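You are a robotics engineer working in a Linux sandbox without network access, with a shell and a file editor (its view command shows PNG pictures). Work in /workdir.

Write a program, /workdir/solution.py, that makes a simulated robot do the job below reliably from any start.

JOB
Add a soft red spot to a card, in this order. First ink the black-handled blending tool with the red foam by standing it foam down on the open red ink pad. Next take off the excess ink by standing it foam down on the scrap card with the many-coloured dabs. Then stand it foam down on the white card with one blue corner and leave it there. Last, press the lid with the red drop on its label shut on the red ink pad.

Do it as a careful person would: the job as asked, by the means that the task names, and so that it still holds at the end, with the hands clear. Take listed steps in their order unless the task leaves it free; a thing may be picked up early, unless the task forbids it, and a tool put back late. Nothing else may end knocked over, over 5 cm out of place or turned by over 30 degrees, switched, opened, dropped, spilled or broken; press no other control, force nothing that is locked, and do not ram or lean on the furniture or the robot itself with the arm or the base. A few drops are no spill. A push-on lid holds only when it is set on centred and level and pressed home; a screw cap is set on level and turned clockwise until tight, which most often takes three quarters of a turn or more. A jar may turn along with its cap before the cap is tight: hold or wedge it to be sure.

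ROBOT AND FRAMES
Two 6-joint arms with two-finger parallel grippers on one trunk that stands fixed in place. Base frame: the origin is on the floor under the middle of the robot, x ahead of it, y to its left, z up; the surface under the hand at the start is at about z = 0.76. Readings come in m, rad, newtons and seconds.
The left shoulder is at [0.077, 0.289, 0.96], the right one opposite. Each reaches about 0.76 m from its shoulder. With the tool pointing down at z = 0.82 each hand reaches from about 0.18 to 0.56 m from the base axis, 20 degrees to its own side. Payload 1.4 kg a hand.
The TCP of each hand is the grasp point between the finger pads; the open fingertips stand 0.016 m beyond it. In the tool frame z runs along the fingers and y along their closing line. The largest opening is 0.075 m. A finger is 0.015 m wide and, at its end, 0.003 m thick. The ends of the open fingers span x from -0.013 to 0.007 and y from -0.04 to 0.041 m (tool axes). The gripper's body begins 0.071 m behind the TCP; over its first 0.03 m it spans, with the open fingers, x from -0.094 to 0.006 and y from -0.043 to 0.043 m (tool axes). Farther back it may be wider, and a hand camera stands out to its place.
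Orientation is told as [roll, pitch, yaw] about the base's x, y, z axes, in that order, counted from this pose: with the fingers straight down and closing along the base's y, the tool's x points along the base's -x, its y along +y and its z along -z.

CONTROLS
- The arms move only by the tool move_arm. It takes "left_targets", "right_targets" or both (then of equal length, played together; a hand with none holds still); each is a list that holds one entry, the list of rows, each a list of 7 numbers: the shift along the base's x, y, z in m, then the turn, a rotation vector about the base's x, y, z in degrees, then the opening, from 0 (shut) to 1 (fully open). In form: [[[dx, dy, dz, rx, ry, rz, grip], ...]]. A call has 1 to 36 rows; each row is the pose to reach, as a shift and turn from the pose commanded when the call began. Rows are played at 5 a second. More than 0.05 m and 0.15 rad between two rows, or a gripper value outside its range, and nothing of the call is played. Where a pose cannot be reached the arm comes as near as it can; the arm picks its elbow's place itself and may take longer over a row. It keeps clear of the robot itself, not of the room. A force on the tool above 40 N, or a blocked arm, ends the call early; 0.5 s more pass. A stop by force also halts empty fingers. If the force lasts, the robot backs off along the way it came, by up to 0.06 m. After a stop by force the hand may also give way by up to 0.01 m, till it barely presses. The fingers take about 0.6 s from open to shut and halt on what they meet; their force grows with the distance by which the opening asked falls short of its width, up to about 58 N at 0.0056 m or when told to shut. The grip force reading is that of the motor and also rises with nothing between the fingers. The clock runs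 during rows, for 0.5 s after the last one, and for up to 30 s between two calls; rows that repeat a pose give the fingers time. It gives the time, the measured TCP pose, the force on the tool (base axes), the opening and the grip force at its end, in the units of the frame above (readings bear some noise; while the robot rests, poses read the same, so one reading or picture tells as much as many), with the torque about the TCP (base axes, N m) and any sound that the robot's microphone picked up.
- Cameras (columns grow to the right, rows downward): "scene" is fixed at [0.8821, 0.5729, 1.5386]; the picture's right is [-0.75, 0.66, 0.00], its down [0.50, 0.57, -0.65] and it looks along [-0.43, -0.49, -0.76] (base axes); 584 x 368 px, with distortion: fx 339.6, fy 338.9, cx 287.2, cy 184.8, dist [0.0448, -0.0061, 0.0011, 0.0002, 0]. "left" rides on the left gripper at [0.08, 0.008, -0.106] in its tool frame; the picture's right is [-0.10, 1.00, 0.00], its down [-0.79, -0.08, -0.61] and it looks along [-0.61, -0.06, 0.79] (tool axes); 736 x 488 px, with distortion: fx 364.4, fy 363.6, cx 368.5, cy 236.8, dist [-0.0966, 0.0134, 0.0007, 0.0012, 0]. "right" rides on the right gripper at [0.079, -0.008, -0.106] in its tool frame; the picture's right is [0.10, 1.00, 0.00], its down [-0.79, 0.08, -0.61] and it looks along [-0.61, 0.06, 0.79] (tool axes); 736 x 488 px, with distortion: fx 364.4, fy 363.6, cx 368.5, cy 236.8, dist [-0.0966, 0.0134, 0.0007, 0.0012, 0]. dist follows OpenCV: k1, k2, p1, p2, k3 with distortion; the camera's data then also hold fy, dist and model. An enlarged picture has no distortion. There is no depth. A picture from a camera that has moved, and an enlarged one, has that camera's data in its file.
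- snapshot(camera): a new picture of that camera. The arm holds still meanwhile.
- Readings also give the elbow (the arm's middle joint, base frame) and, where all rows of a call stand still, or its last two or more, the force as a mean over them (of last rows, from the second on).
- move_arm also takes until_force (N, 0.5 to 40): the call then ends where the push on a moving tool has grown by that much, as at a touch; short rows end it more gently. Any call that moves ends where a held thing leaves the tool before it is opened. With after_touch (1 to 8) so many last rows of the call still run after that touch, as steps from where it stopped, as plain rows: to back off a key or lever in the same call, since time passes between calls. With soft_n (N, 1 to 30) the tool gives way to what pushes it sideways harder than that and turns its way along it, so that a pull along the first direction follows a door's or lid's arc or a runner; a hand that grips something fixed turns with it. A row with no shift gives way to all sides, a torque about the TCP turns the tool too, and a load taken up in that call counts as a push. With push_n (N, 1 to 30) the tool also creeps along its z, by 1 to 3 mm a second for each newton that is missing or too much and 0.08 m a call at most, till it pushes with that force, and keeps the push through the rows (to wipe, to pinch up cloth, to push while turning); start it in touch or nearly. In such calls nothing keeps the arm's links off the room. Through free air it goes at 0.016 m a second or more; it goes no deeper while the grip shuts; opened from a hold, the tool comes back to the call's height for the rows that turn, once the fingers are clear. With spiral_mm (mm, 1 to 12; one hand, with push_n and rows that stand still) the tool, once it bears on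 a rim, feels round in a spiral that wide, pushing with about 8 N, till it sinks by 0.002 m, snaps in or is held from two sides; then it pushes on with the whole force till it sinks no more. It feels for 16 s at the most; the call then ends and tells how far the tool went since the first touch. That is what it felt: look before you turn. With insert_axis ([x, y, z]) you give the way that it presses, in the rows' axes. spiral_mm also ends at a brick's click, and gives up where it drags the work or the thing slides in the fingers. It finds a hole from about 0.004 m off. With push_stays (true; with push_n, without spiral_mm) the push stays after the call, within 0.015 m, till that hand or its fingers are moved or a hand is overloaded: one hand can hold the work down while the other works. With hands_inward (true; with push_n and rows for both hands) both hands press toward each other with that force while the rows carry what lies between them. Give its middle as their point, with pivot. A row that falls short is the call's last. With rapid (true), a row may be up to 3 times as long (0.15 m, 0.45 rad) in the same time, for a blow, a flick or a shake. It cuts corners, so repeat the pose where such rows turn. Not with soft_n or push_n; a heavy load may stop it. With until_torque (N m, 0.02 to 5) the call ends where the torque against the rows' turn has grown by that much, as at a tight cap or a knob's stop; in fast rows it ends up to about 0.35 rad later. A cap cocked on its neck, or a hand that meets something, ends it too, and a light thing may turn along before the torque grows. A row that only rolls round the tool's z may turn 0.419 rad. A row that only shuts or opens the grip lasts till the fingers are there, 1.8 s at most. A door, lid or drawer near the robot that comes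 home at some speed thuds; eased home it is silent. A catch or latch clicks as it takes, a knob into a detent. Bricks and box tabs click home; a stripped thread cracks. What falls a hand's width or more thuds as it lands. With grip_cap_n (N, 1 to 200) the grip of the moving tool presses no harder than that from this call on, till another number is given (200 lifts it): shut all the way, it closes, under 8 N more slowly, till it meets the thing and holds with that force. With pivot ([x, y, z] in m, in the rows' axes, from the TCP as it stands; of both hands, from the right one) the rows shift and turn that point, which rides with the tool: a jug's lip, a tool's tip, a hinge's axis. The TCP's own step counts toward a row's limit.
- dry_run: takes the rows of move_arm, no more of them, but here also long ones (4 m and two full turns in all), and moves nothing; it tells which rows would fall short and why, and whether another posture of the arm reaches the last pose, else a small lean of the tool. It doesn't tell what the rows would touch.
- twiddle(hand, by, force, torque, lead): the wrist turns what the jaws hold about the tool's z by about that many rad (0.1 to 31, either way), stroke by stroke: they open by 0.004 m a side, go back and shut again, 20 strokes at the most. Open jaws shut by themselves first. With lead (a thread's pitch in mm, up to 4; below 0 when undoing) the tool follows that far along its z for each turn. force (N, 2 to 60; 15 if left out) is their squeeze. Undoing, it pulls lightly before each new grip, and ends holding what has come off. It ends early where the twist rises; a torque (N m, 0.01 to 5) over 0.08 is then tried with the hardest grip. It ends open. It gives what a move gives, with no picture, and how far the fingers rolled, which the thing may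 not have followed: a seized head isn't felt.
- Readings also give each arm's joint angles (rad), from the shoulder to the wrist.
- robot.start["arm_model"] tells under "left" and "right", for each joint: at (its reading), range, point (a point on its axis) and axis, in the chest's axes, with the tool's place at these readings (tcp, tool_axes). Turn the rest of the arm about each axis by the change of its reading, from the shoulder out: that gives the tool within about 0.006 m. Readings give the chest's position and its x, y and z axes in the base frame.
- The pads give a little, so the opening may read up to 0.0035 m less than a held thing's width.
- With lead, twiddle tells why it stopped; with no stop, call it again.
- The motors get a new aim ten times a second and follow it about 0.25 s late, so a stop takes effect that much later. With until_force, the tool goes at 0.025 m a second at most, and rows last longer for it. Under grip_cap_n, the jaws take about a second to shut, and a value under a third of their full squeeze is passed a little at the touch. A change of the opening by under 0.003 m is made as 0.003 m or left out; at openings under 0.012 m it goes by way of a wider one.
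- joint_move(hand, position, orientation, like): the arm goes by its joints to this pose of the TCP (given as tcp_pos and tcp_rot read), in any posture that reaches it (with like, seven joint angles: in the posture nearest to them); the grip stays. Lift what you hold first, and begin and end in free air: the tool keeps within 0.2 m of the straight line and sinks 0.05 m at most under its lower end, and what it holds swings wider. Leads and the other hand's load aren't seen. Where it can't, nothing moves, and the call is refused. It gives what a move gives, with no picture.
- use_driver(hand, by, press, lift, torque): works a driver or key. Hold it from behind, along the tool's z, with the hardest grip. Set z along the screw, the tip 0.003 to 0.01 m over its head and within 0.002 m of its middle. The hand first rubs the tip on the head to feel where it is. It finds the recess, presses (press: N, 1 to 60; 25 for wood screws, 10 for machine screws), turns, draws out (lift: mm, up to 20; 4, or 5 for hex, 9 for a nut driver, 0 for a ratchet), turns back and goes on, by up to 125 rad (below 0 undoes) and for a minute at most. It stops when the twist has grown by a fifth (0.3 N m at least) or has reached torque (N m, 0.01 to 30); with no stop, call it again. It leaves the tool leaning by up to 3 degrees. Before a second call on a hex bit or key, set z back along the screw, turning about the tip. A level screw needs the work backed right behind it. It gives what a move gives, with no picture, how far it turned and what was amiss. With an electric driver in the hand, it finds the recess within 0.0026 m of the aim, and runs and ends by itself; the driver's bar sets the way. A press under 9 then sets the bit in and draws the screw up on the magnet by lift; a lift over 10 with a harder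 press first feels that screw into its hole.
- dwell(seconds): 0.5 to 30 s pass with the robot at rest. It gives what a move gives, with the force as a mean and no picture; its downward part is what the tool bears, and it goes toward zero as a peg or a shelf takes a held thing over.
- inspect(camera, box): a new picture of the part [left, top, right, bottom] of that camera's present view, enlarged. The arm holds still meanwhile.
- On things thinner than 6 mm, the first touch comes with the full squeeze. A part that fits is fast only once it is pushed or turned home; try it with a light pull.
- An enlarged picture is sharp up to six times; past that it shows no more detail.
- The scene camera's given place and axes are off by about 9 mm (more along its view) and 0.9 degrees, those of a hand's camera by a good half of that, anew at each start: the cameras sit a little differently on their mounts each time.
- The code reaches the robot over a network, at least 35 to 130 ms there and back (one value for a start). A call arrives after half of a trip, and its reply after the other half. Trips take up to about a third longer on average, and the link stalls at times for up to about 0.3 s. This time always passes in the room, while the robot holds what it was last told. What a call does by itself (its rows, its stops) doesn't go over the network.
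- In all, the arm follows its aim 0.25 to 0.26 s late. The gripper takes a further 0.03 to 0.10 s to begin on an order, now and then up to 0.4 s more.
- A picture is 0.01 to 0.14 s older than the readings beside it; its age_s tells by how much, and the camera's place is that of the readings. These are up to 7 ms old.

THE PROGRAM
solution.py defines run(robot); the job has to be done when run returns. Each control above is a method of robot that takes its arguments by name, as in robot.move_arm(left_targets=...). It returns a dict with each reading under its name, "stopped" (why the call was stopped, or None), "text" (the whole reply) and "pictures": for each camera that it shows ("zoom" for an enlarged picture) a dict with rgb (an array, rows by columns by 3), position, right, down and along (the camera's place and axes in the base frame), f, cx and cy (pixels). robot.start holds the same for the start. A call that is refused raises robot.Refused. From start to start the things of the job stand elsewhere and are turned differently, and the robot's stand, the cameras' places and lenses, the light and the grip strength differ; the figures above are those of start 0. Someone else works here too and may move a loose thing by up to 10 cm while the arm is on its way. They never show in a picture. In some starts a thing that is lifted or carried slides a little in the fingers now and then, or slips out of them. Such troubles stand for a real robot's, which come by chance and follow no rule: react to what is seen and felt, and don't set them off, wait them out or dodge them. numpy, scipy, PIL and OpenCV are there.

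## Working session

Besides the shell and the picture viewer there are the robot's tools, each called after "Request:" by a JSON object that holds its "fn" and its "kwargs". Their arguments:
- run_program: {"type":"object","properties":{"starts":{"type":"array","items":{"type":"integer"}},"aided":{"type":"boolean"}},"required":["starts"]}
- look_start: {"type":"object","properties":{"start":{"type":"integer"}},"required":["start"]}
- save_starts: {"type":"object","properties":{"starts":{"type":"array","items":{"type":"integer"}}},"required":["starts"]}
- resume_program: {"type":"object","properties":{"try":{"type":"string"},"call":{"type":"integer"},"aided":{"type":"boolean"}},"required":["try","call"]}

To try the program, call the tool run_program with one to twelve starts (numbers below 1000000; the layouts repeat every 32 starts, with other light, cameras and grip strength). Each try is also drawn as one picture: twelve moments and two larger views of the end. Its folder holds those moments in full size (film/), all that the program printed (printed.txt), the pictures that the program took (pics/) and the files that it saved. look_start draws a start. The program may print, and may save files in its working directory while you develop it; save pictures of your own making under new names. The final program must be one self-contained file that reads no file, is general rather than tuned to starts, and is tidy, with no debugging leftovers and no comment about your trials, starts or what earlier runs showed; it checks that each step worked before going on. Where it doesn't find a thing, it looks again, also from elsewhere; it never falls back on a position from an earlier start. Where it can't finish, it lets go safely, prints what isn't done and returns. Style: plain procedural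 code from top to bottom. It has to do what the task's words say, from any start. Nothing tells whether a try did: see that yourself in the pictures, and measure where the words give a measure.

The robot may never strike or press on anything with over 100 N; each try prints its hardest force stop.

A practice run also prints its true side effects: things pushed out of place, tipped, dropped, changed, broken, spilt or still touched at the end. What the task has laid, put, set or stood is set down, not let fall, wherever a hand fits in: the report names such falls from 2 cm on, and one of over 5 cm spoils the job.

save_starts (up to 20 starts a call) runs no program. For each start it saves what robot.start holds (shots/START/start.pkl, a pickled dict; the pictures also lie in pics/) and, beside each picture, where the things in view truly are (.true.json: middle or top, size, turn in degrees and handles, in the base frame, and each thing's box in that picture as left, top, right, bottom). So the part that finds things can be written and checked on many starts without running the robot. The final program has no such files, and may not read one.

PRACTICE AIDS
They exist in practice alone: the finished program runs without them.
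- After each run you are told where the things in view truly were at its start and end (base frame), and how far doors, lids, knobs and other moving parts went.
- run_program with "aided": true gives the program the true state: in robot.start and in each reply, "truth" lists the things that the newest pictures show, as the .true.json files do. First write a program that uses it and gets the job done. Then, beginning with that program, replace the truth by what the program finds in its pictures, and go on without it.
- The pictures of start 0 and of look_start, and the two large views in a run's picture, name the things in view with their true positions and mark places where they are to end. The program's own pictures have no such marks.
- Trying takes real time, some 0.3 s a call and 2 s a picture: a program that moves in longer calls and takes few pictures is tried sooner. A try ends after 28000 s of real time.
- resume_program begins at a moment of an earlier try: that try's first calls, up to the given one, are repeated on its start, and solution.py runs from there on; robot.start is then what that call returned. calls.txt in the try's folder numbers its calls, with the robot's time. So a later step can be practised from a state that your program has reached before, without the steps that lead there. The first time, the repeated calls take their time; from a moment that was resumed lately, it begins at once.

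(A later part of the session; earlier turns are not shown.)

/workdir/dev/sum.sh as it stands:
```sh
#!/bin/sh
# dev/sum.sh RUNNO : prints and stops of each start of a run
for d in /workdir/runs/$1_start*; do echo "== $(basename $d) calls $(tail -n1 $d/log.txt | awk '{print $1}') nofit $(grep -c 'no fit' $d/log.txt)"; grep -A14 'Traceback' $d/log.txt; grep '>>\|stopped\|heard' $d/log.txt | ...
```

Request:
{"fn": "run_program", "kwargs": {"starts": [12,15,25]}}

```text
start 12: the program ran to its end; ended at 192 s after 158 calls; force stops 0; side effects: none; picture: runs/016_start12/film.png
truly, at the start (base frame, m): blending tool for red ink middle [0.277, -0.368, 0.802], turned 37.0 degrees; red ink pad middle [0.289, -0.203, 0.768], turned 1.0 degrees; scrap card with trial dabs middle [0.45, -0.46, 0.761], its own corners [[0.373, -0.416, 0.76], [0.388, -0.523, 0.76], [0.527, -0.504, 0.76], [0.512, -0.397, 0.76]], 100% lying open; white card with a blue corner middle [0.539, -0.224, 0.761], its own corners [[0.469, -0.169, 0.76], [0.469, -0.277, 0.76], [0.609, -0.278, 0.76], [0.609, -0.17, 0.76]], 100% lying open; red ink pad lid middle [0.37, -0.06, 0.767], turned -90.0 degrees; red foam pad middle [0.277, -0.368, 0.763], turned 37.0 degrees; blue ink pad middle [0.545, -0.092, 0.768], turned -59.0 degrees; blending tool for blue ink middle [0.553, -0.306, 0.773], turned -84.0 degrees; blue foam pad middle [0.591, -0.301, 0.779], turned -84.0 degrees; cream card middle [0.52, 0.265, 0.761], its own corners [[0.452, 0.321, 0.76], [0.448, 0.213, 0.76], [0.588, 0.208, 0.76], [0.592, 0.316, 0.76]], 100% lying open; blue ink pad lid middle [0.634, -0.049, 0.767], turned -64.0 degrees
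truly, at the end (base frame, m): blending tool for red ink middle [0.544, -0.222, 0.803], turned 63.0 degrees; red ink pad middle [0.291, -0.205, 0.768], turned 2.0 degrees; scrap card with trial dabs middle [0.45, -0.46, 0.761], its own corners [[0.373, -0.416, 0.76], [0.388, -0.523, 0.76], [0.527, -0.504, 0.76], [0.512, -0.397, 0.76]], 100% lying open; white card with a blue corner middle [0.539, -0.224, 0.76], its own corners [[0.47, -0.169, 0.76], [0.469, -0.277, 0.76], [0.609, -0.278, 0.76], [0.609, -0.17, 0.76]], 100% lying open; red ink pad lid middle [0.291, -0.205, 0.772], turned -179.0 degrees; red foam pad middle [0.544, -0.222, 0.764], turned 63.0 degrees; blending tool for blue ink middle [0.553, -0.306, 0.773], turned -84.0 degrees; blue foam pad middle [0.591, -0.301, 0.779], turned -84.0 degrees; blue ink pad middle [0.545, -0.092, 0.768], turned -59.0 degrees; stamping platform lid middle [0.528, 0.48, 0.773], turned to -0.5 degrees (shut 0.0, open 171.0); stamping platform middle [0.531, 0.48, 0.769], turned -90.0 degrees; cream card middle [0.52, 0.265, 0.761], its own corners [[0.452, 0.321, 0.76], [0.448, 0.213, 0.76], [0.588, 0.208, 0.76], [0.592, 0.316, 0.76]], 100% lying open; blue ink pad lid middle [0.634, -0.049, 0.767], turned -64.0 degrees; teal ink pad lid middle [0.75, -0.24, 0.772], turned -87.0 degrees; teal ink pad middle [0.75, -0.24, 0.768], turned -87.0 degrees; black ink pad lid middle [0.754, -0.365, 0.772], turned -106.0 degrees
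truly, parts that move: stamping platform lid turns from 0 (shut) to 171 (open) degrees: -0.5 at the start, -0.5 to -0.5 on the way, -0.5 at the end; rubber roller turns from 0 (shut) to 360 (open) degrees: 1.8 at the start, 1.8 to 1.8 on the way, 1.8 at the end

start 15: the program ran to its end; ended at 178 s after 160 calls; force stops 0; side effects: none; picture: runs/016_start15/film.png
truly, at the start (base frame, m): blending tool for red ink middle [0.276, -0.316, 0.802], turned -107.0 degrees; red ink pad middle [0.271, -0.216, 0.768], turned -1.0 degrees; scrap card with trial dabs middle [0.45, -0.46, 0.761], its own corners [[0.373, -0.416, 0.76], [0.388, -0.523, 0.76], [0.527, -0.504, 0.76], [0.512, -0.397, 0.76]], 100% lying open; white card with a blue corner middle [0.539, -0.224, 0.761], its own corners [[0.469, -0.169, 0.76], [0.469, -0.277, 0.76], [0.609, -0.278, 0.76], [0.609, -0.17, 0.76]], 100% lying open; red ink pad lid middle [0.37, -0.06, 0.767], turned -90.0 degrees; red foam pad middle [0.276, -0.316, 0.763], turned -107.0 degrees; blue ink pad middle [0.545, -0.092, 0.768], turned -59.0 degrees; blending tool for blue ink middle [0.553, -0.306, 0.773], turned -84.0 degrees; blue foam pad middle [0.591, -0.301, 0.779], turned -84.0 degrees; cream card middle [0.52, 0.265, 0.761], its own corners [[0.452, 0.321, 0.76], [0.448, 0.213, 0.76], [0.588, 0.208, 0.76], [0.592, 0.316, 0.76]], 100% lying open; blue ink pad lid middle [0.634, -0.049, 0.767], turned -64.0 degrees
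truly, at the end (base frame, m): blending tool for red ink middle [0.544, -0.222, 0.803], turned -92.0 degrees; red ink pad middle [0.277, -0.213, 0.768], turned -2.0 degrees; scrap card with trial dabs middle [0.45, -0.46, 0.761], its own corners [[0.373, -0.417, 0.76], [0.388, -0.524, 0.76], [0.526, -0.504, 0.76], [0.511, -0.397, 0.76]], 100% lying open; white card with a blue corner middle [0.539, -0.224, 0.76], its own corners [[0.469, -0.169, 0.76], [0.469, -0.277, 0.76], [0.609, -0.278, 0.76], [0.609, -0.17, 0.76]], 100% lying open; red ink pad lid middle [0.277, -0.213, 0.772], turned 179.0 degrees; red foam pad middle [0.545, -0.222, 0.764], turned -92.0 degrees; blending tool for blue ink middle [0.553, -0.306, 0.773], turned -84.0 degrees; blue foam pad middle [0.591, -0.301, 0.779], turned -84.0 degrees; blue ink pad middle [0.545, -0.092, 0.768], turned -59.0 degrees; stamping platform lid middle [0.528, 0.48, 0.773], turned to -0.5 degrees (shut 0.0, open 171.0); stamping platform middle [0.531, 0.48, 0.769], turned -90.0 degrees; cream card middle [0.52, 0.265, 0.761], its own corners [[0.452, 0.321, 0.76], [0.448, 0.213, 0.76], [0.588, 0.208, 0.76], [0.592, 0.316, 0.76]], 100% lying open; blue ink pad lid middle [0.634, -0.049, 0.767], turned -64.0 degrees; teal ink pad lid middle [0.75, -0.24, 0.772], turned -87.0 degrees; teal ink pad middle [0.75, -0.24, 0.768], turned -87.0 degrees; black ink pad lid middle [0.754, -0.365, 0.772], turned -106.0 degrees
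truly, parts that move: stamping platform lid turns from 0 (shut) to 171 (open) degrees: -0.5 at the start, -0.5 to -0.5 on the way, -0.5 at the end; rubber roller turns from 0 (shut) to 360 (open) degrees: 1.8 at the start, 1.8 to 1.8 on the way, 1.8 at the end

start 25: the program ran to its end; ended at 192 s after 166 calls; force stops 0; side effects: none; picture: runs/016_start25/film.png
truly, at the start (base frame, m): blending tool for red ink middle [0.474, -0.353, 0.802], turned -8.0 degrees; red ink pad middle [0.262, -0.268, 0.768], turned 78.0 degrees; scrap card with trial dabs middle [0.45, -0.51, 0.761], its own corners [[0.373, -0.466, 0.76], [0.388, -0.573, 0.76], [0.527, -0.554, 0.76], [0.512, -0.447, 0.76]], 100% lying open; white card with a blue corner middle [0.539, -0.273, 0.761], its own corners [[0.47, -0.219, 0.76], [0.469, -0.327, 0.76], [0.609, -0.328, 0.76], [0.609, -0.22, 0.76]], 100% lying open; red ink pad lid middle [0.37, -0.11, 0.767], turned -90.0 degrees; blue ink pad middle [0.545, -0.142, 0.768], turned -59.0 degrees; cream card middle [0.52, 0.215, 0.761], its own corners [[0.452, 0.271, 0.76], [0.448, 0.163, 0.76], [0.588, 0.159, 0.76], [0.592, 0.267, 0.76]], 100% lying open; red foam pad middle [0.474, -0.353, 0.763], turned -8.0 degrees; blue ink pad lid middle [0.634, -0.099, 0.767], turned -64.0 degrees
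truly, at the end (base frame, m): blending tool for red ink middle [0.54, -0.272, 0.803], turned 5.0 degrees; red ink pad middle [0.268, -0.265, 0.768], turned 79.0 degrees; scrap card with trial dabs middle [0.449, -0.509, 0.761], its own corners [[0.373, -0.465, 0.76], [0.387, -0.572, 0.76], [0.526, -0.553, 0.76], [0.511, -0.446, 0.76]], 100% lying open; white card with a blue corner middle [0.537, -0.273, 0.76], its own corners [[0.466, -0.221, 0.76], [0.469, -0.329, 0.76], [0.609, -0.326, 0.76], [0.606, -0.218, 0.76]], 100% lying open; red ink pad lid middle [0.268, -0.265, 0.772], turned -102.0 degrees; red foam pad middle [0.54, -0.272, 0.764], turned 5.0 degrees; blending tool for blue ink middle [0.553, -0.356, 0.773], turned -84.0 degrees; blue ink pad middle [0.545, -0.142, 0.768], turned -59.0 degrees; blue foam pad middle [0.592, -0.351, 0.779], turned -84.0 degrees; stamping platform lid middle [0.528, 0.43, 0.773], turned to -0.5 degrees (shut 0.0, open 171.0); stamping platform middle [0.531, 0.43, 0.769], turned -90.0 degrees; blue ink pad lid middle [0.634, -0.099, 0.767], turned -64.0 degrees; cream card middle [0.52, 0.215, 0.761], its own corners [[0.452, 0.271, 0.76], [0.448, 0.163, 0.76], [0.588, 0.159, 0.76], [0.592, 0.267, 0.76]], 100% lying open; teal ink pad lid middle [0.75, -0.29, 0.772], turned -87.0 degrees; teal ink pad middle [0.75, -0.29, 0.768], turned -87.0 degrees; yellow ink pad lid middle [0.754, -0.168, 0.772], turned -97.0 degrees
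truly, parts that move: stamping platform lid turns from 0 (shut) to 171 (open) degrees: -0.5 at the start, -0.5 to -0.5 on the way, -0.5 at the end; rubber roller turns from 0 (shut) to 360 (open) degrees: 1.8 at the start, 1.8 to 1.8 on the way, 1.8 at the end
```

```bash
cd /workdir && sh dev/sum.sh 016
```

```text
== 016_start12 calls 158 nofit 8
150 press_lid/push t181 tip [ 293.7 -204.6 17.6] d [0 0 0] F [-2. -0. 25.] gap 20.0 0N push24 heard=snap
158 >> Done: the tool is inked and blotted and stands on the white card; the pad is shut.
== 016_start15 calls 160 nofit 8
152 press_lid/push t168 tip [ 271.3 -207.2 16.6] d [0 0 0] F [-3. -2. 26.] gap 19.7 0N push24 heard=snap
160 >> Done: the tool is inked and blotted and stands on the white card; the pad is shut.
== 016_start25 calls 166 nofit 6
158 press_lid/push t180 tip [ 269.8 -260.2 17.1] d [0 0 0] F [-3. 1. 18.] gap 19.9 0N push15 heard=snap
166 >> Done: the tool is inked and blotted and stands on the white card; the pad is shut.
```

Request:
{"fn": "run_program", "kwargs": {"starts": [14,17,18,19,20,21,22,23]}}

```text
start 14: the program ran to its end; ended at 180 s after 158 calls; force stops 0; side effects: none; picture: runs/017_start14/film.png
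truly, at the start (base frame, m): blending tool for red ink middle [0.389, -0.358, 0.802], turned 115.0 degrees; red ink pad middle [0.332, -0.123, 0.768], turned 16.0 degrees; scrap card with trial dabs middle [0.5, -0.41, 0.761], its own corners [[0.423, -0.366, 0.76], [0.438, -0.473, 0.76], [0.577, -0.454, 0.76], [0.562, -0.347, 0.76]], 100% lying open; white card with a blue corner middle [0.589, -0.174, 0.761], its own corners [[0.519, -0.119, 0.76], [0.519, -0.227, 0.76], [0.659, -0.228, 0.76], [0.659, -0.12, 0.76]], 100% lying open; red ink pad lid middle [0.42, -0.01, 0.767], turned -90.0 degrees; red foam pad middle [0.389, -0.358, 0.763], turned 115.0 degrees; ink roller middle [0.567, -0.62, 0.767], turned -90.0 degrees; blue ink pad middle [0.595, -0.042, 0.768], turned -59.0 degrees; cream card middle [0.57, 0.315, 0.761], its own corners [[0.502, 0.371, 0.76], [0.498, 0.263, 0.76], [0.638, 0.258, 0.76], [0.642, 0.366, 0.76]], 100% lying open
truly, at the end (base frame, m): blending tool for red ink middle [0.596, -0.171, 0.803], turned 137.0 degrees; red ink pad middle [0.337, -0.123, 0.768], turned 17.0 degrees; scrap card with trial dabs middle [0.499, -0.409, 0.761], its own corners [[0.423, -0.364, 0.76], [0.435, -0.471, 0.76], [0.574, -0.455, 0.76], [0.562, -0.348, 0.76]], 100% lying open; white card with a blue corner middle [0.591, -0.173, 0.76], its own corners [[0.522, -0.119, 0.76], [0.521, -0.226, 0.76], [0.66, -0.228, 0.76], [0.661, -0.12, 0.76]], 100% lying open; red ink pad lid middle [0.337, -0.123, 0.772], turned -162.0 degrees; blending tool for blue ink middle [0.603, -0.256, 0.773], turned -84.0 degrees; red foam pad middle [0.596, -0.171, 0.764], turned 137.0 degrees; blue foam pad middle [0.641, -0.251, 0.779], turned -84.0 degrees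; blue ink pad middle [0.595, -0.042, 0.768], turned -59.0 degrees; cream card middle [0.57, 0.315, 0.761], its own corners [[0.502, 0.371, 0.76], [0.498, 0.263, 0.76], [0.638, 0.258, 0.76], [0.642, 0.366, 0.76]], 100% lying open; stamping platform lid middle [0.578, 0.53, 0.773], turned to -0.5 degrees (shut 0.0, open 171.0); stamping platform middle [0.581, 0.53, 0.769], turned -90.0 degrees
truly, parts that move: stamping platform lid turns from 0 (shut) to 171 (open) degrees: -0.5 at the start, -0.5 to -0.5 on the way, -0.5 at the end; rubber roller turns from 0 (shut) to 360 (open) degrees: 1.8 at the start, 1.8 to 1.8 on the way, 1.8 at the end; heat tool switch turns from -12 (shut) to 12 (open) degrees: -12 at the start, -12 to -12 on the way, -12 at the end

start 17: the program ran to its end; ended at 191 s after 156 calls; force stops 0; side effects: none; picture: runs/017_start17/film.png
truly, at the start (base frame, m): blending tool for red ink middle [0.38, -0.331, 0.802], turned -163.0 degrees; red ink pad middle [0.36, -0.234, 0.768], turned -131.0 degrees; scrap card with trial dabs middle [0.5, -0.46, 0.761], its own corners [[0.423, -0.416, 0.76], [0.438, -0.523, 0.76], [0.577, -0.504, 0.76], [0.562, -0.397, 0.76]], 100% lying open; white card with a blue corner middle [0.589, -0.224, 0.761], its own corners [[0.519, -0.169, 0.76], [0.519, -0.277, 0.76], [0.659, -0.278, 0.76], [0.659, -0.17, 0.76]], 100% lying open; red ink pad lid middle [0.42, -0.06, 0.767], turned -90.0 degrees; red foam pad middle [0.38, -0.331, 0.763], turned -163.0 degrees; blue ink pad middle [0.595, -0.092, 0.768], turned -59.0 degrees; blending tool for blue ink middle [0.603, -0.306, 0.773], turned -84.0 degrees; cream card middle [0.57, 0.265, 0.761], its own corners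 [[0.502, 0.321, 0.76], [0.498, 0.213, 0.76], [0.638, 0.208, 0.76], [0.642, 0.316, 0.76]], 100% lying open; blue foam pad middle [0.641, -0.301, 0.779], turned -84.0 degrees
truly, at the end (base frame, m): blending tool for red ink middle [0.593, -0.223, 0.803], turned -150.0 degrees; red ink pad middle [0.372, -0.232, 0.768], turned -128.0 degrees; scrap card with trial dabs middle [0.5, -0.46, 0.761], its own corners [[0.424, -0.416, 0.76], [0.438, -0.523, 0.76], [0.577, -0.504, 0.76], [0.562, -0.397, 0.76]], 100% lying open; white card with a blue corner middle [0.589, -0.224, 0.76], its own corners [[0.52, -0.169, 0.76], [0.519, -0.277, 0.76], [0.659, -0.278, 0.76], [0.659, -0.17, 0.76]], 100% lying open; red ink pad lid middle [0.372, -0.232, 0.772], turned -130.0 degrees; red foam pad middle [0.593, -0.223, 0.764], turned -150.0 degrees; blending tool for blue ink middle [0.603, -0.306, 0.773], turned -84.0 degrees; blue foam pad middle [0.641, -0.301, 0.779], turned -84.0 degrees; blue ink pad middle [0.595, -0.092, 0.768], turned -59.0 degrees; stamping platform lid middle [0.578, 0.48, 0.773], turned to -0.5 degrees (shut 0.0, open 171.0); stamping platform middle [0.581, 0.48, 0.769], turned -90.0 degrees; cream card middle [0.57, 0.265, 0.761], its own corners [[0.502, 0.321, 0.76], [0.498, 0.213, 0.76], [0.638, 0.208, 0.76], [0.642, 0.316, 0.76]], 100% lying open; blue ink pad lid middle [0.684, -0.049, 0.767], turned -64.0 degrees
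truly, parts that move: stamping platform lid turns from 0 (shut) to 171 (open) degrees: -0.5 at the start, -0.5 to -0.5 on the way, -0.5 at the end; rubber roller turns from 0 (shut) to 360 (open) degrees: 1.8 at the start, 1.8 to 1.8 on the way, 1.8 at the end; heat tool switch turns from -12 (shut) to 12 (open) degrees: -12 at the start, -12 to -12 on the way, -12 at the end

start 18: the program ran to its end; ended at 182 s after 160 calls; force stops 0; side effects: none; picture: runs/017_start18/film.png
truly, at the start (base frame, m): blending tool for red ink middle [0.342, -0.307, 0.802], turned 102.0 degrees; red ink pad middle [0.359, -0.173, 0.768], turned 1.0 degrees; scrap card with trial dabs middle [0.5, -0.46, 0.761], its own corners [[0.423, -0.416, 0.76], [0.438, -0.523, 0.76], [0.577, -0.504, 0.76], [0.562, -0.397, 0.76]], 100% lying open; white card with a blue corner middle [0.589, -0.224, 0.761], its own corners [[0.519, -0.169, 0.76], [0.519, -0.277, 0.76], [0.659, -0.278, 0.76], [0.659, -0.17, 0.76]], 100% lying open; red ink pad lid middle [0.42, -0.06, 0.767], turned -90.0 degrees; red foam pad middle [0.342, -0.307, 0.763], turned 102.0 degrees; cream card middle [0.57, 0.265, 0.761], its own corners [[0.502, 0.321, 0.76], [0.498, 0.213, 0.76], [0.638, 0.208, 0.76], [0.642, 0.316, 0.76]], 100% lying open; blue ink pad middle [0.595, -0.092, 0.768], turned -59.0 degrees; blending tool for blue ink middle [0.603, -0.306, 0.773], turned -84.0 degrees; blue ink pad lid middle [0.684, -0.049, 0.767], turned -64.0 degrees; blue foam pad middle [0.641, -0.301, 0.779], turned -84.0 degrees; white gift tag blank middle [0.735, 0.13, 0.761], its own corners [[0.696, 0.161, 0.76], [0.69, 0.107, 0.76], [0.774, 0.099, 0.76], [0.78, 0.152, 0.76]],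 100% lying open
truly, at the end (base frame, m): blending tool for red ink middle [0.593, -0.221, 0.803], turned 112.0 degrees; red ink pad middle [0.365, -0.175, 0.768], turned 2.0 degrees; scrap card with trial dabs middle [0.499, -0.46, 0.761], its own corners [[0.423, -0.416, 0.76], [0.438, -0.523, 0.76], [0.576, -0.504, 0.76], [0.561, -0.397, 0.76]], 100% lying open; white card with a blue corner middle [0.588, -0.224, 0.76], its own corners [[0.519, -0.169, 0.76], [0.518, -0.277, 0.76], [0.657, -0.279, 0.76], [0.659, -0.171, 0.76]], 100% lying open; red ink pad lid middle [0.365, -0.175, 0.772], turned -178.0 degrees; red foam pad middle [0.593, -0.221, 0.764], turned 112.0 degrees; blending tool for blue ink middle [0.603, -0.306, 0.773], turned -84.0 degrees; blue foam pad middle [0.641, -0.301, 0.779], turned -84.0 degrees; blue ink pad middle [0.595, -0.092, 0.768], turned -59.0 degrees; stamping platform lid middle [0.578, 0.48, 0.773], turned to -0.5 degrees (shut 0.0, open 171.0); stamping platform middle [0.581, 0.48, 0.769], turned -90.0 degrees; cream card middle [0.57, 0.265, 0.761], its own corners [[0.502, 0.321, 0.76], [0.498, 0.213, 0.76], [0.638, 0.208, 0.76], [0.642, 0.316, 0.76]], 100% lying open; blue ink pad lid middle [0.684, -0.049, 0.767], turned -64.0 degrees
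truly, parts that move: stamping platform lid turns from 0 (shut) to 171 (open) degrees: -0.5 at the start, -0.5 to -0.5 on the way, -0.5 at the end; rubber roller turns from 0 (shut) to 360 (open) degrees: 1.8 at the start, 1.8 to 1.8 on the way, 1.8 at the end; heat tool switch turns from -12 (shut) to 12 (open) degrees: -12 at the start, -12 to -12 on the way, -12 at the end

start 19: the program ran to its end; ended at 191 s after 157 calls; force stops 0; side effects: none; picture: runs/017_start19/film.png
truly, at the start (base frame, m): blending tool for red ink middle [0.377, -0.309, 0.802], turned 127.0 degrees; red ink pad middle [0.347, -0.206, 0.768], turned -30.0 degrees; scrap card with trial dabs middle [0.45, -0.46, 0.761], its own corners [[0.373, -0.416, 0.76], [0.388, -0.523, 0.76], [0.527, -0.504, 0.76], [0.512, -0.397, 0.76]], 100% lying open; white card with a blue corner middle [0.539, -0.224, 0.761], its own corners [[0.469, -0.169, 0.76], [0.469, -0.277, 0.76], [0.609, -0.278, 0.76], [0.609, -0.17, 0.76]], 100% lying open; red ink pad lid middle [0.37, -0.06, 0.767], turned -90.0 degrees; blue ink pad middle [0.545, -0.092, 0.768], turned -59.0 degrees; cream card middle [0.52, 0.265, 0.761], its own corners [[0.452, 0.321, 0.76], [0.448, 0.213, 0.76], [0.588, 0.208, 0.76], [0.592, 0.316, 0.76]], 100% lying open; red foam pad middle [0.377, -0.309, 0.763], turned 127.0 degrees; blue ink pad lid middle [0.634, -0.049, 0.767], turned -64.0 degrees; white gift tag blank middle [0.685, 0.13, 0.761], its own corners [[0.646, 0.161, 0.76], [0.64, 0.107, 0.76], [0.724, 0.099, 0.76], [0.73, 0.152, 0.76]], 100% lying open; kraft gift tag blank middle [0.682, 0.22, 0.761], its own corners [[0.637, 0.243, 0.76], [0.642, 0.189, 0.76], [0.727, 0.197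, 0.76], [0.722, 0.25, 0.76]], 100% lying open
truly, at the end (base frame, m): blending tool for red ink middle [0.541, -0.223, 0.803], turned 138.0 degrees; red ink pad middle [0.356, -0.204, 0.768], turned -31.0 degrees; scrap card with trial dabs middle [0.449, -0.46, 0.761], its own corners [[0.372, -0.416, 0.76], [0.387, -0.523, 0.76], [0.525, -0.503, 0.76], [0.51, -0.396, 0.76]], 100% lying open; white card with a blue corner middle [0.539, -0.223, 0.76], its own corners [[0.468, -0.17, 0.76], [0.469, -0.278, 0.76], [0.609, -0.277, 0.76], [0.608, -0.169, 0.76]], 100% lying open; red ink pad lid middle [0.356, -0.204, 0.772], turned 150.0 degrees; red foam pad middle [0.541, -0.223, 0.764], turned 138.0 degrees; blending tool for blue ink middle [0.553, -0.306, 0.773], turned -84.0 degrees; blue foam pad middle [0.591, -0.301, 0.779], turned -84.0 degrees; blue ink pad middle [0.545, -0.092, 0.768], turned -59.0 degrees; stamping platform lid middle [0.528, 0.48, 0.773], turned to -0.5 degrees (shut 0.0, open 171.0); stamping platform middle [0.531, 0.48, 0.769], turned -90.0 degrees; cream card middle [0.52, 0.265, 0.761], its own corners [[0.452, 0.321, 0.76], [0.448, 0.213, 0.76], [0.588, 0.208, 0.76], [0.592, 0.316, 0.76]], 100% lying open; blue ink pad lid middle [0.634, -0.049, 0.767], turned -64.0 degrees; teal ink pad lid middle [0.75, -0.24, 0.772], turned -87.0 degrees; teal ink pad middle [0.75, -0.24, 0.768], turned -87.0 degrees; black ink pad lid middle [0.754, -0.365, 0.772], turned -106.0 degrees
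truly, parts that move: stamping platform lid turns from 0 (shut) to 171 (open) degrees: -0.5 at the start, -0.5 to -0.5 on the way, -0.5 at the end; rubber roller turns from 0 (shut) to 360 (open) degrees: 1.8 at the start, 1.8 to 1.8 on the way, 1.8 at the end

start 20: the program ran to its end; ended at 185 s after 163 calls; force stops 0; side effects: none; picture: runs/017_start20/film.png
truly, at the start (base frame, m): blending tool for red ink middle [0.389, -0.261, 0.802], turned -8.0 degrees; red ink pad middle [0.415, -0.161, 0.768], turned -178.0 degrees; scrap card with trial dabs middle [0.45, -0.41, 0.761], its own corners [[0.373, -0.366, 0.76], [0.388, -0.473, 0.76], [0.527, -0.454, 0.76], [0.512, -0.347, 0.76]], 100% lying open; white card with a blue corner middle [0.539, -0.174, 0.761], its own corners [[0.469, -0.119, 0.76], [0.469, -0.227, 0.76], [0.609, -0.228, 0.76], [0.609, -0.12, 0.76]], 100% lying open; red ink pad lid middle [0.37, -0.01, 0.767], turned -90.0 degrees; ink roller middle [0.517, -0.62, 0.767], turned -90.0 degrees; cream card middle [0.52, 0.315, 0.761], its own corners [[0.452, 0.371, 0.76], [0.448, 0.263, 0.76], [0.588, 0.258, 0.76], [0.592, 0.366, 0.76]], 100% lying open; blue ink pad middle [0.545, -0.042, 0.768], turned -59.0 degrees; rubber roller middle [0.584, -0.62, 0.776], turned to 1.8 degrees (shut 0.0, open 360.0); blue ink pad lid middle [0.634, 0.001, 0.767], turned -64.0 degrees; red foam pad middle [0.389, -0.261, 0.763], turned -8.0 degrees; craft heat tool middle [0.546, -0.735, 0.785], turned -90.0 degrees; white gift tag blank middle [0.685, 0.18, 0.761], its own corners [[0.646, 0.211, 0.76], [0.64, 0.157, 0.76], [0.724, 0.149, 0.76], [0.73, 0.202, 0.76]], 100% lying open; kraft gift tag blank middle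 [0.682, 0.27, 0.761], its own corners [[0.637, 0.293, 0.76], [0.642, 0.239, 0.76], [0.727, 0.247, 0.76], [0.722, 0.3, 0.76]], 100% lying open; blending tool for blue ink middle [0.553, -0.256, 0.773], turned -84.0 degrees; blue foam pad middle [0.591, -0.251, 0.779], turned -84.0 degrees
truly, at the end (base frame, m): blending tool for red ink middle [0.543, -0.17, 0.803], turned 10.0 degrees; red ink pad middle [0.425, -0.164, 0.768], turned -176.0 degrees; scrap card with trial dabs middle [0.448, -0.409, 0.761], its own corners [[0.372, -0.365, 0.76], [0.386, -0.472, 0.76], [0.525, -0.453, 0.76], [0.51, -0.346, 0.76]], 100% lying open; white card with a blue corner middle [0.544, -0.174, 0.76], its own corners [[0.471, -0.125, 0.76], [0.478, -0.233, 0.76], [0.618, -0.223, 0.76], [0.61, -0.115, 0.76]], 100% lying open; red ink pad lid middle [0.425, -0.164, 0.772], turned -178.0 degrees; blending tool for blue ink middle [0.553, -0.256, 0.773], turned -84.0 degrees; red foam pad middle [0.543, -0.17, 0.764], turned 10.0 degrees; blue foam pad middle [0.591, -0.251, 0.779], turned -84.0 degrees; stamping platform lid middle [0.528, 0.53, 0.773], turned to -0.5 degrees (shut 0.0, open 171.0); cream card middle [0.52, 0.315, 0.761], its own corners [[0.452, 0.371, 0.76], [0.448, 0.263, 0.76], [0.588, 0.258, 0.76], [0.592, 0.366, 0.76]], 100% lying open; stamping platform middle [0.531, 0.53, 0.769], turned -90.0 degrees; blue ink pad middle [0.545, -0.042, 0.768], turned -59.0 degrees; blue ink pad lid middle [0.634, 0.001, 0.767], turned -64.0 degrees; teal ink pad lid middle [0.75, -0.19, 0.772], turned -87.0 degrees; black ink pad lid middle [0.754, -0.315, 0.772], turned -106.0 degrees; teal ink pad middle [0.75, -0.19, 0.768], turned -87.0 degrees
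truly, parts that move: rubber roller turns from 0 (shut) to 360 (open) degrees: 1.8 at the start, 1.8 to 1.8 on the way, 1.8 at the end; stamping platform lid turns from 0 (shut) to 171 (open) degrees: -0.5 at the start, -0.5 to -0.5 on the way, -0.5 at the end

start 21: the program ran to its end; ended at 197 s after 164 calls; force stops 0; side effects: none; picture: runs/017_start21/film.png
truly, at the start (base frame, m): blending tool for red ink middle [0.482, -0.257, 0.802], turned 161.0 degrees; red ink pad middle [0.464, -0.18, 0.768], turned -174.0 degrees; scrap card with trial dabs middle [0.5, -0.41, 0.761], its own corners [[0.423, -0.366, 0.76], [0.438, -0.473, 0.76], [0.577, -0.454, 0.76], [0.562, -0.347, 0.76]], 100% lying open; white card with a blue corner middle [0.589, -0.174, 0.761], its own corners [[0.519, -0.119, 0.76], [0.519, -0.227, 0.76], [0.659, -0.228, 0.76], [0.659, -0.12, 0.76]], 100% lying open; red ink pad lid middle [0.42, -0.01, 0.767], turned -90.0 degrees; ink roller middle [0.567, -0.62, 0.767], turned -90.0 degrees; cream card middle [0.57, 0.315, 0.761], its own corners [[0.502, 0.371, 0.76], [0.498, 0.263, 0.76], [0.638, 0.258, 0.76], [0.642, 0.366, 0.76]], 100% lying open; blue ink pad middle [0.595, -0.042, 0.768], turned -59.0 degrees; rubber roller middle [0.634, -0.62, 0.776], turned to 1.8 degrees (shut 0.0, open 360.0); blue ink pad lid middle [0.684, 0.001, 0.767], turned -64.0 degrees; red foam pad middle [0.482, -0.257, 0.763], turned 161.0 degrees; white gift tag blank middle [0.735, 0.18, 0.761], its own corners [[0.696, 0.211, 0.76], [0.69, 0.157, 0.76], [0.774, 0.149, 0.76], [0.78, 0.202, 0.76]], 100% lying open; kraft gift tag blank middle [0.732, 0.27, 0.761], its own corners [[0.687, 0.293, 0.76], [0.692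, 0.239, 0.76], [0.777, 0.247, 0.76], [0.772, 0.3, 0.76]], 100% lying open
truly, at the end (base frame, m): blending tool for red ink middle [0.597, -0.17, 0.803], turned 173.0 degrees; red ink pad middle [0.475, -0.185, 0.768], turned -173.0 degrees; scrap card with trial dabs middle [0.499, -0.409, 0.761], its own corners [[0.422, -0.366, 0.76], [0.437, -0.473, 0.76], [0.576, -0.453, 0.76], [0.561, -0.346, 0.76]], 100% lying open; white card with a blue corner middle [0.595, -0.172, 0.76], its own corners [[0.523, -0.121, 0.76], [0.527, -0.229, 0.76], [0.667, -0.223, 0.76], [0.662, -0.115, 0.76]], 100% lying open; red ink pad lid middle [0.475, -0.185, 0.772], turned -174.0 degrees; blending tool for blue ink middle [0.603, -0.256, 0.773], turned -84.0 degrees; red foam pad middle [0.597, -0.17, 0.764], turned 173.0 degrees; blue foam pad middle [0.641, -0.251, 0.779], turned -84.0 degrees; cream card middle [0.57, 0.315, 0.761], its own corners [[0.502, 0.371, 0.76], [0.498, 0.263, 0.76], [0.638, 0.258, 0.76], [0.642, 0.366, 0.76]], 100% lying open; stamping platform lid middle [0.578, 0.53, 0.773], turned to -0.5 degrees (shut 0.0, open 171.0); blue ink pad middle [0.595, -0.042, 0.768], turned -59.0 degrees; stamping platform middle [0.581, 0.53, 0.769], turned -90.0 degrees
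truly, parts that move: rubber roller turns from 0 (shut) to 360 (open) degrees: 1.8 at the start, 1.8 to 1.8 on the way, 1.8 at the end; stamping platform lid turns from 0 (shut) to 171 (open) degrees: -0.5 at the start, -0.5 to -0.5 on the way, -0.5 at the end; heat tool switch turns from -12 (shut) to 12 (open) degrees: -12 at the start, -12 to -12 on the way, -12 at the end

start 22: the program ran to its end; ended at 203 s after 164 calls; force stops 0; side effects: none; picture: runs/017_start22/film.png
truly, at the start (base frame, m): blending tool for red ink middle [0.56, -0.363, 0.802], turned -73.0 degrees; red ink pad middle [0.405, -0.208, 0.768], turned -169.0 degrees; scrap card with trial dabs middle [0.5, -0.46, 0.761], its own corners [[0.423, -0.416, 0.76], [0.438, -0.523, 0.76], [0.577, -0.504, 0.76], [0.562, -0.397, 0.76]], 100% lying open; white card with a blue corner middle [0.589, -0.224, 0.761], its own corners [[0.519, -0.169, 0.76], [0.519, -0.277, 0.76], [0.659, -0.278, 0.76], [0.659, -0.17, 0.76]], 100% lying open; red ink pad lid middle [0.42, -0.06, 0.767], turned -90.0 degrees; blue ink pad middle [0.595, -0.092, 0.768], turned -59.0 degrees; ink roller middle [0.567, -0.67, 0.767], turned -90.0 degrees; red foam pad middle [0.56, -0.363, 0.763], turned -73.0 degrees; cream card middle [0.57, 0.265, 0.761], its own corners [[0.502, 0.321, 0.76], [0.498, 0.213, 0.76], [0.638, 0.208, 0.76], [0.642, 0.316, 0.76]], 100% lying open
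truly, at the end (base frame, m): blending tool for red ink middle [0.593, -0.223, 0.803], turned -59.0 degrees; red ink pad middle [0.414, -0.213, 0.768], turned -168.0 degrees; scrap card with trial dabs middle [0.502, -0.461, 0.761], its own corners [[0.425, -0.417, 0.76], [0.441, -0.524, 0.76], [0.579, -0.504, 0.76], [0.563, -0.397, 0.76]], 100% lying open; white card with a blue corner middle [0.59, -0.223, 0.76], its own corners [[0.52, -0.169, 0.76], [0.52, -0.277, 0.76], [0.659, -0.278, 0.76], [0.66, -0.17, 0.76]], 100% lying open; red ink pad lid middle [0.414, -0.213, 0.772], turned -169.0 degrees; red foam pad middle [0.593, -0.223, 0.764], turned -59.0 degrees; blending tool for blue ink middle [0.603, -0.306, 0.773], turned -84.0 degrees; blue foam pad middle [0.641, -0.301, 0.779], turned -84.0 degrees; blue ink pad middle [0.595, -0.092, 0.768], turned -59.0 degrees; stamping platform lid middle [0.578, 0.48, 0.773], turned to -0.5 degrees (shut 0.0, open 171.0); stamping platform middle [0.581, 0.48, 0.769], turned -90.0 degrees; cream card middle [0.57, 0.265, 0.761], its own corners [[0.502, 0.321, 0.76], [0.498, 0.213, 0.76], [0.638, 0.208, 0.76], [0.642, 0.316, 0.76]], 100% lying open; blue ink pad lid middle [0.684, -0.049, 0.767], turned -64.0 degrees
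truly, parts that move: stamping platform lid turns from 0 (shut) to 171 (open) degrees: -0.5 at the start, -0.5 to -0.5 on the way, -0.5 at the end; rubber roller turns from 0 (shut) to 360 (open) degrees: 1.8 at the start, 1.8 to 1.8 on the way, 1.8 at the end; heat tool switch turns from -12 (shut) to 12 (open) degrees: -12 at the start, -12 to -12 on the way, -12 at the end

start 23: the program ran to its end; ended at 181 s after 156 calls; force stops 0; side effects: none; picture: runs/017_start23/film.png
truly, at the start (base frame, m): blending tool for red ink middle [0.388, -0.321, 0.802], turned 8.0 degrees; red ink pad middle [0.317, -0.224, 0.768], turned 50.0 degrees; scrap card with trial dabs middle [0.5, -0.46, 0.761], its own corners [[0.423, -0.416, 0.76], [0.438, -0.523, 0.76], [0.577, -0.504, 0.76], [0.562, -0.397, 0.76]], 100% lying open; white card with a blue corner middle [0.589, -0.224, 0.761], its own corners [[0.519, -0.169, 0.76], [0.519, -0.277, 0.76], [0.659, -0.278, 0.76], [0.659, -0.17, 0.76]], 100% lying open; red foam pad middle [0.388, -0.321, 0.763], turned 8.0 degrees; red ink pad lid middle [0.42, -0.06, 0.767], turned -90.0 degrees; blending tool for blue ink middle [0.603, -0.306, 0.773], turned -84.0 degrees; blue foam pad middle [0.641, -0.301, 0.779], turned -84.0 degrees; blue ink pad middle [0.595, -0.092, 0.768], turned -59.0 degrees; blue ink pad lid middle [0.684, -0.049, 0.767], turned -64.0 degrees; cream card middle [0.57, 0.265, 0.761], its own corners [[0.502, 0.321, 0.76], [0.498, 0.213, 0.76], [0.638, 0.208, 0.76], [0.642, 0.316, 0.76]], 100% lying open
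truly, at the end (base frame, m): blending tool for red ink middle [0.594, -0.222, 0.803], turned 19.0 degrees; red ink pad middle [0.328, -0.223, 0.768], turned 51.0 degrees; scrap card with trial dabs middle [0.5, -0.46, 0.761], its own corners [[0.423, -0.416, 0.76], [0.438, -0.523, 0.76], [0.577, -0.504, 0.76], [0.562, -0.397, 0.76]], 100% lying open; white card with a blue corner middle [0.591, -0.223, 0.76], its own corners [[0.521, -0.169, 0.76], [0.52, -0.277, 0.76], [0.66, -0.278, 0.76], [0.661, -0.17, 0.76]], 100% lying open; red ink pad lid middle [0.328, -0.223, 0.772], turned -130.0 degrees; red foam pad middle [0.594, -0.222, 0.764], turned 19.0 degrees; blending tool for blue ink middle [0.603, -0.306, 0.773], turned -84.0 degrees; blue foam pad middle [0.641, -0.301, 0.779], turned -84.0 degrees; blue ink pad middle [0.595, -0.092, 0.768], turned -59.0 degrees; stamping platform lid middle [0.578, 0.48, 0.773], turned to -0.5 degrees (shut 0.0, open 171.0); stamping platform middle [0.581, 0.48, 0.769], turned -90.0 degrees; cream card middle [0.57, 0.265, 0.761], its own corners [[0.502, 0.321, 0.76], [0.498, 0.213, 0.76], [0.638, 0.208, 0.76], [0.642, 0.316, 0.76]], 100% lying open; blue ink pad lid middle [0.684, -0.049, 0.767], turned -64.0 degrees
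truly, parts that move: stamping platform lid turns from 0 (shut) to 171 (open) degrees: -0.5 at the start, -0.5 to -0.5 on the way, -0.5 at the end; rubber roller turns from 0 (shut) to 360 (open) degrees: 1.8 at the start, 1.8 to 1.8 on the way, 1.8 at the end; heat tool switch turns from -12 (shut) to 12 (open) degrees: -12 at the start, -12 to -12 on the way, -12 at the end
```

```bash
cd /workdir && sh dev/sum.sh 017
```

```text
== 017_start14 calls 158 nofit 6
149 press_lid/push t168 tip [ 336.4 -121.9 16.8] d [0 0 0] F [-0. -1. 17.] gap 21.1 0N push15 heard=snap
158 >> Done: the tool is inked and blotted and stands on the white card; the pad is shut.
== 017_start17 calls 156 nofit 3
147 press_lid/push t178 tip [ 369.7 -229.9 16.5] d [0 0 0] F [-2. -1. 17.] gap 20.0 0N push15 heard=snap
156 >> Done: the tool is inked and blotted and stands on the white card; the pad is shut.
== 017_start18 calls 160 nofit 7
151 press_lid/push t171 tip [ 368.4 -176.1 17.3] d [0 0 0] F [-3. -1. 25.] gap 19.8 0N push24 heard=snap
160 >> Done: the tool is inked and blotted and stands on the white card; the pad is shut.
== 017_start19 calls 157 nofit 5
148 press_lid/push t179 tip [ 356.7 -204.2 16.5] d [0 0 0] F [-2. -1. 16.] gap 20.2 1N push15 heard=snap
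157 >> Done: the tool is inked and blotted and stands on the white card; the pad is shut.
== 017_start20 calls 163 nofit 5
154 press_lid/push t174 tip [ 424.2 -160.1 14. ] d [0 0 0] F [-4. -1. 24.] gap 20.3 0N push24 heard=snap
163 >> Done: the tool is inked and blotted and stands on the white card; the pad is shut.
== 017_start21 calls 164 nofit 4
155 press_lid/push t186 tip [ 475.5 -185.4 14.5] d [0 0 0] F [-5. -2. 24.] gap 21.6 0N push24 heard=snap
164 >> Done: the tool is inked and blotted and stands on the white card; the pad is shut.
== 017_start22 calls 164 nofit 5
155 press_lid/push t192 tip [ 416.3 -212.5 15.7] d [0 0 0] F [-4. -2. 24.] gap 19.9 0N push24 heard=snap
164 >> Done: the tool is inked and blotted and stands on the white card; the pad is shut.
== 017_start23 calls 156 nofit 6
148 press_lid/push t171 tip [ 328.2 -219.2 17.5] d [0 0 0] F [-2. 1. 17.] gap 20.1 1N push15 heard=snap
156 >> Done: the tool is inked and blotted and stands on the white card; the pad is shut.
```

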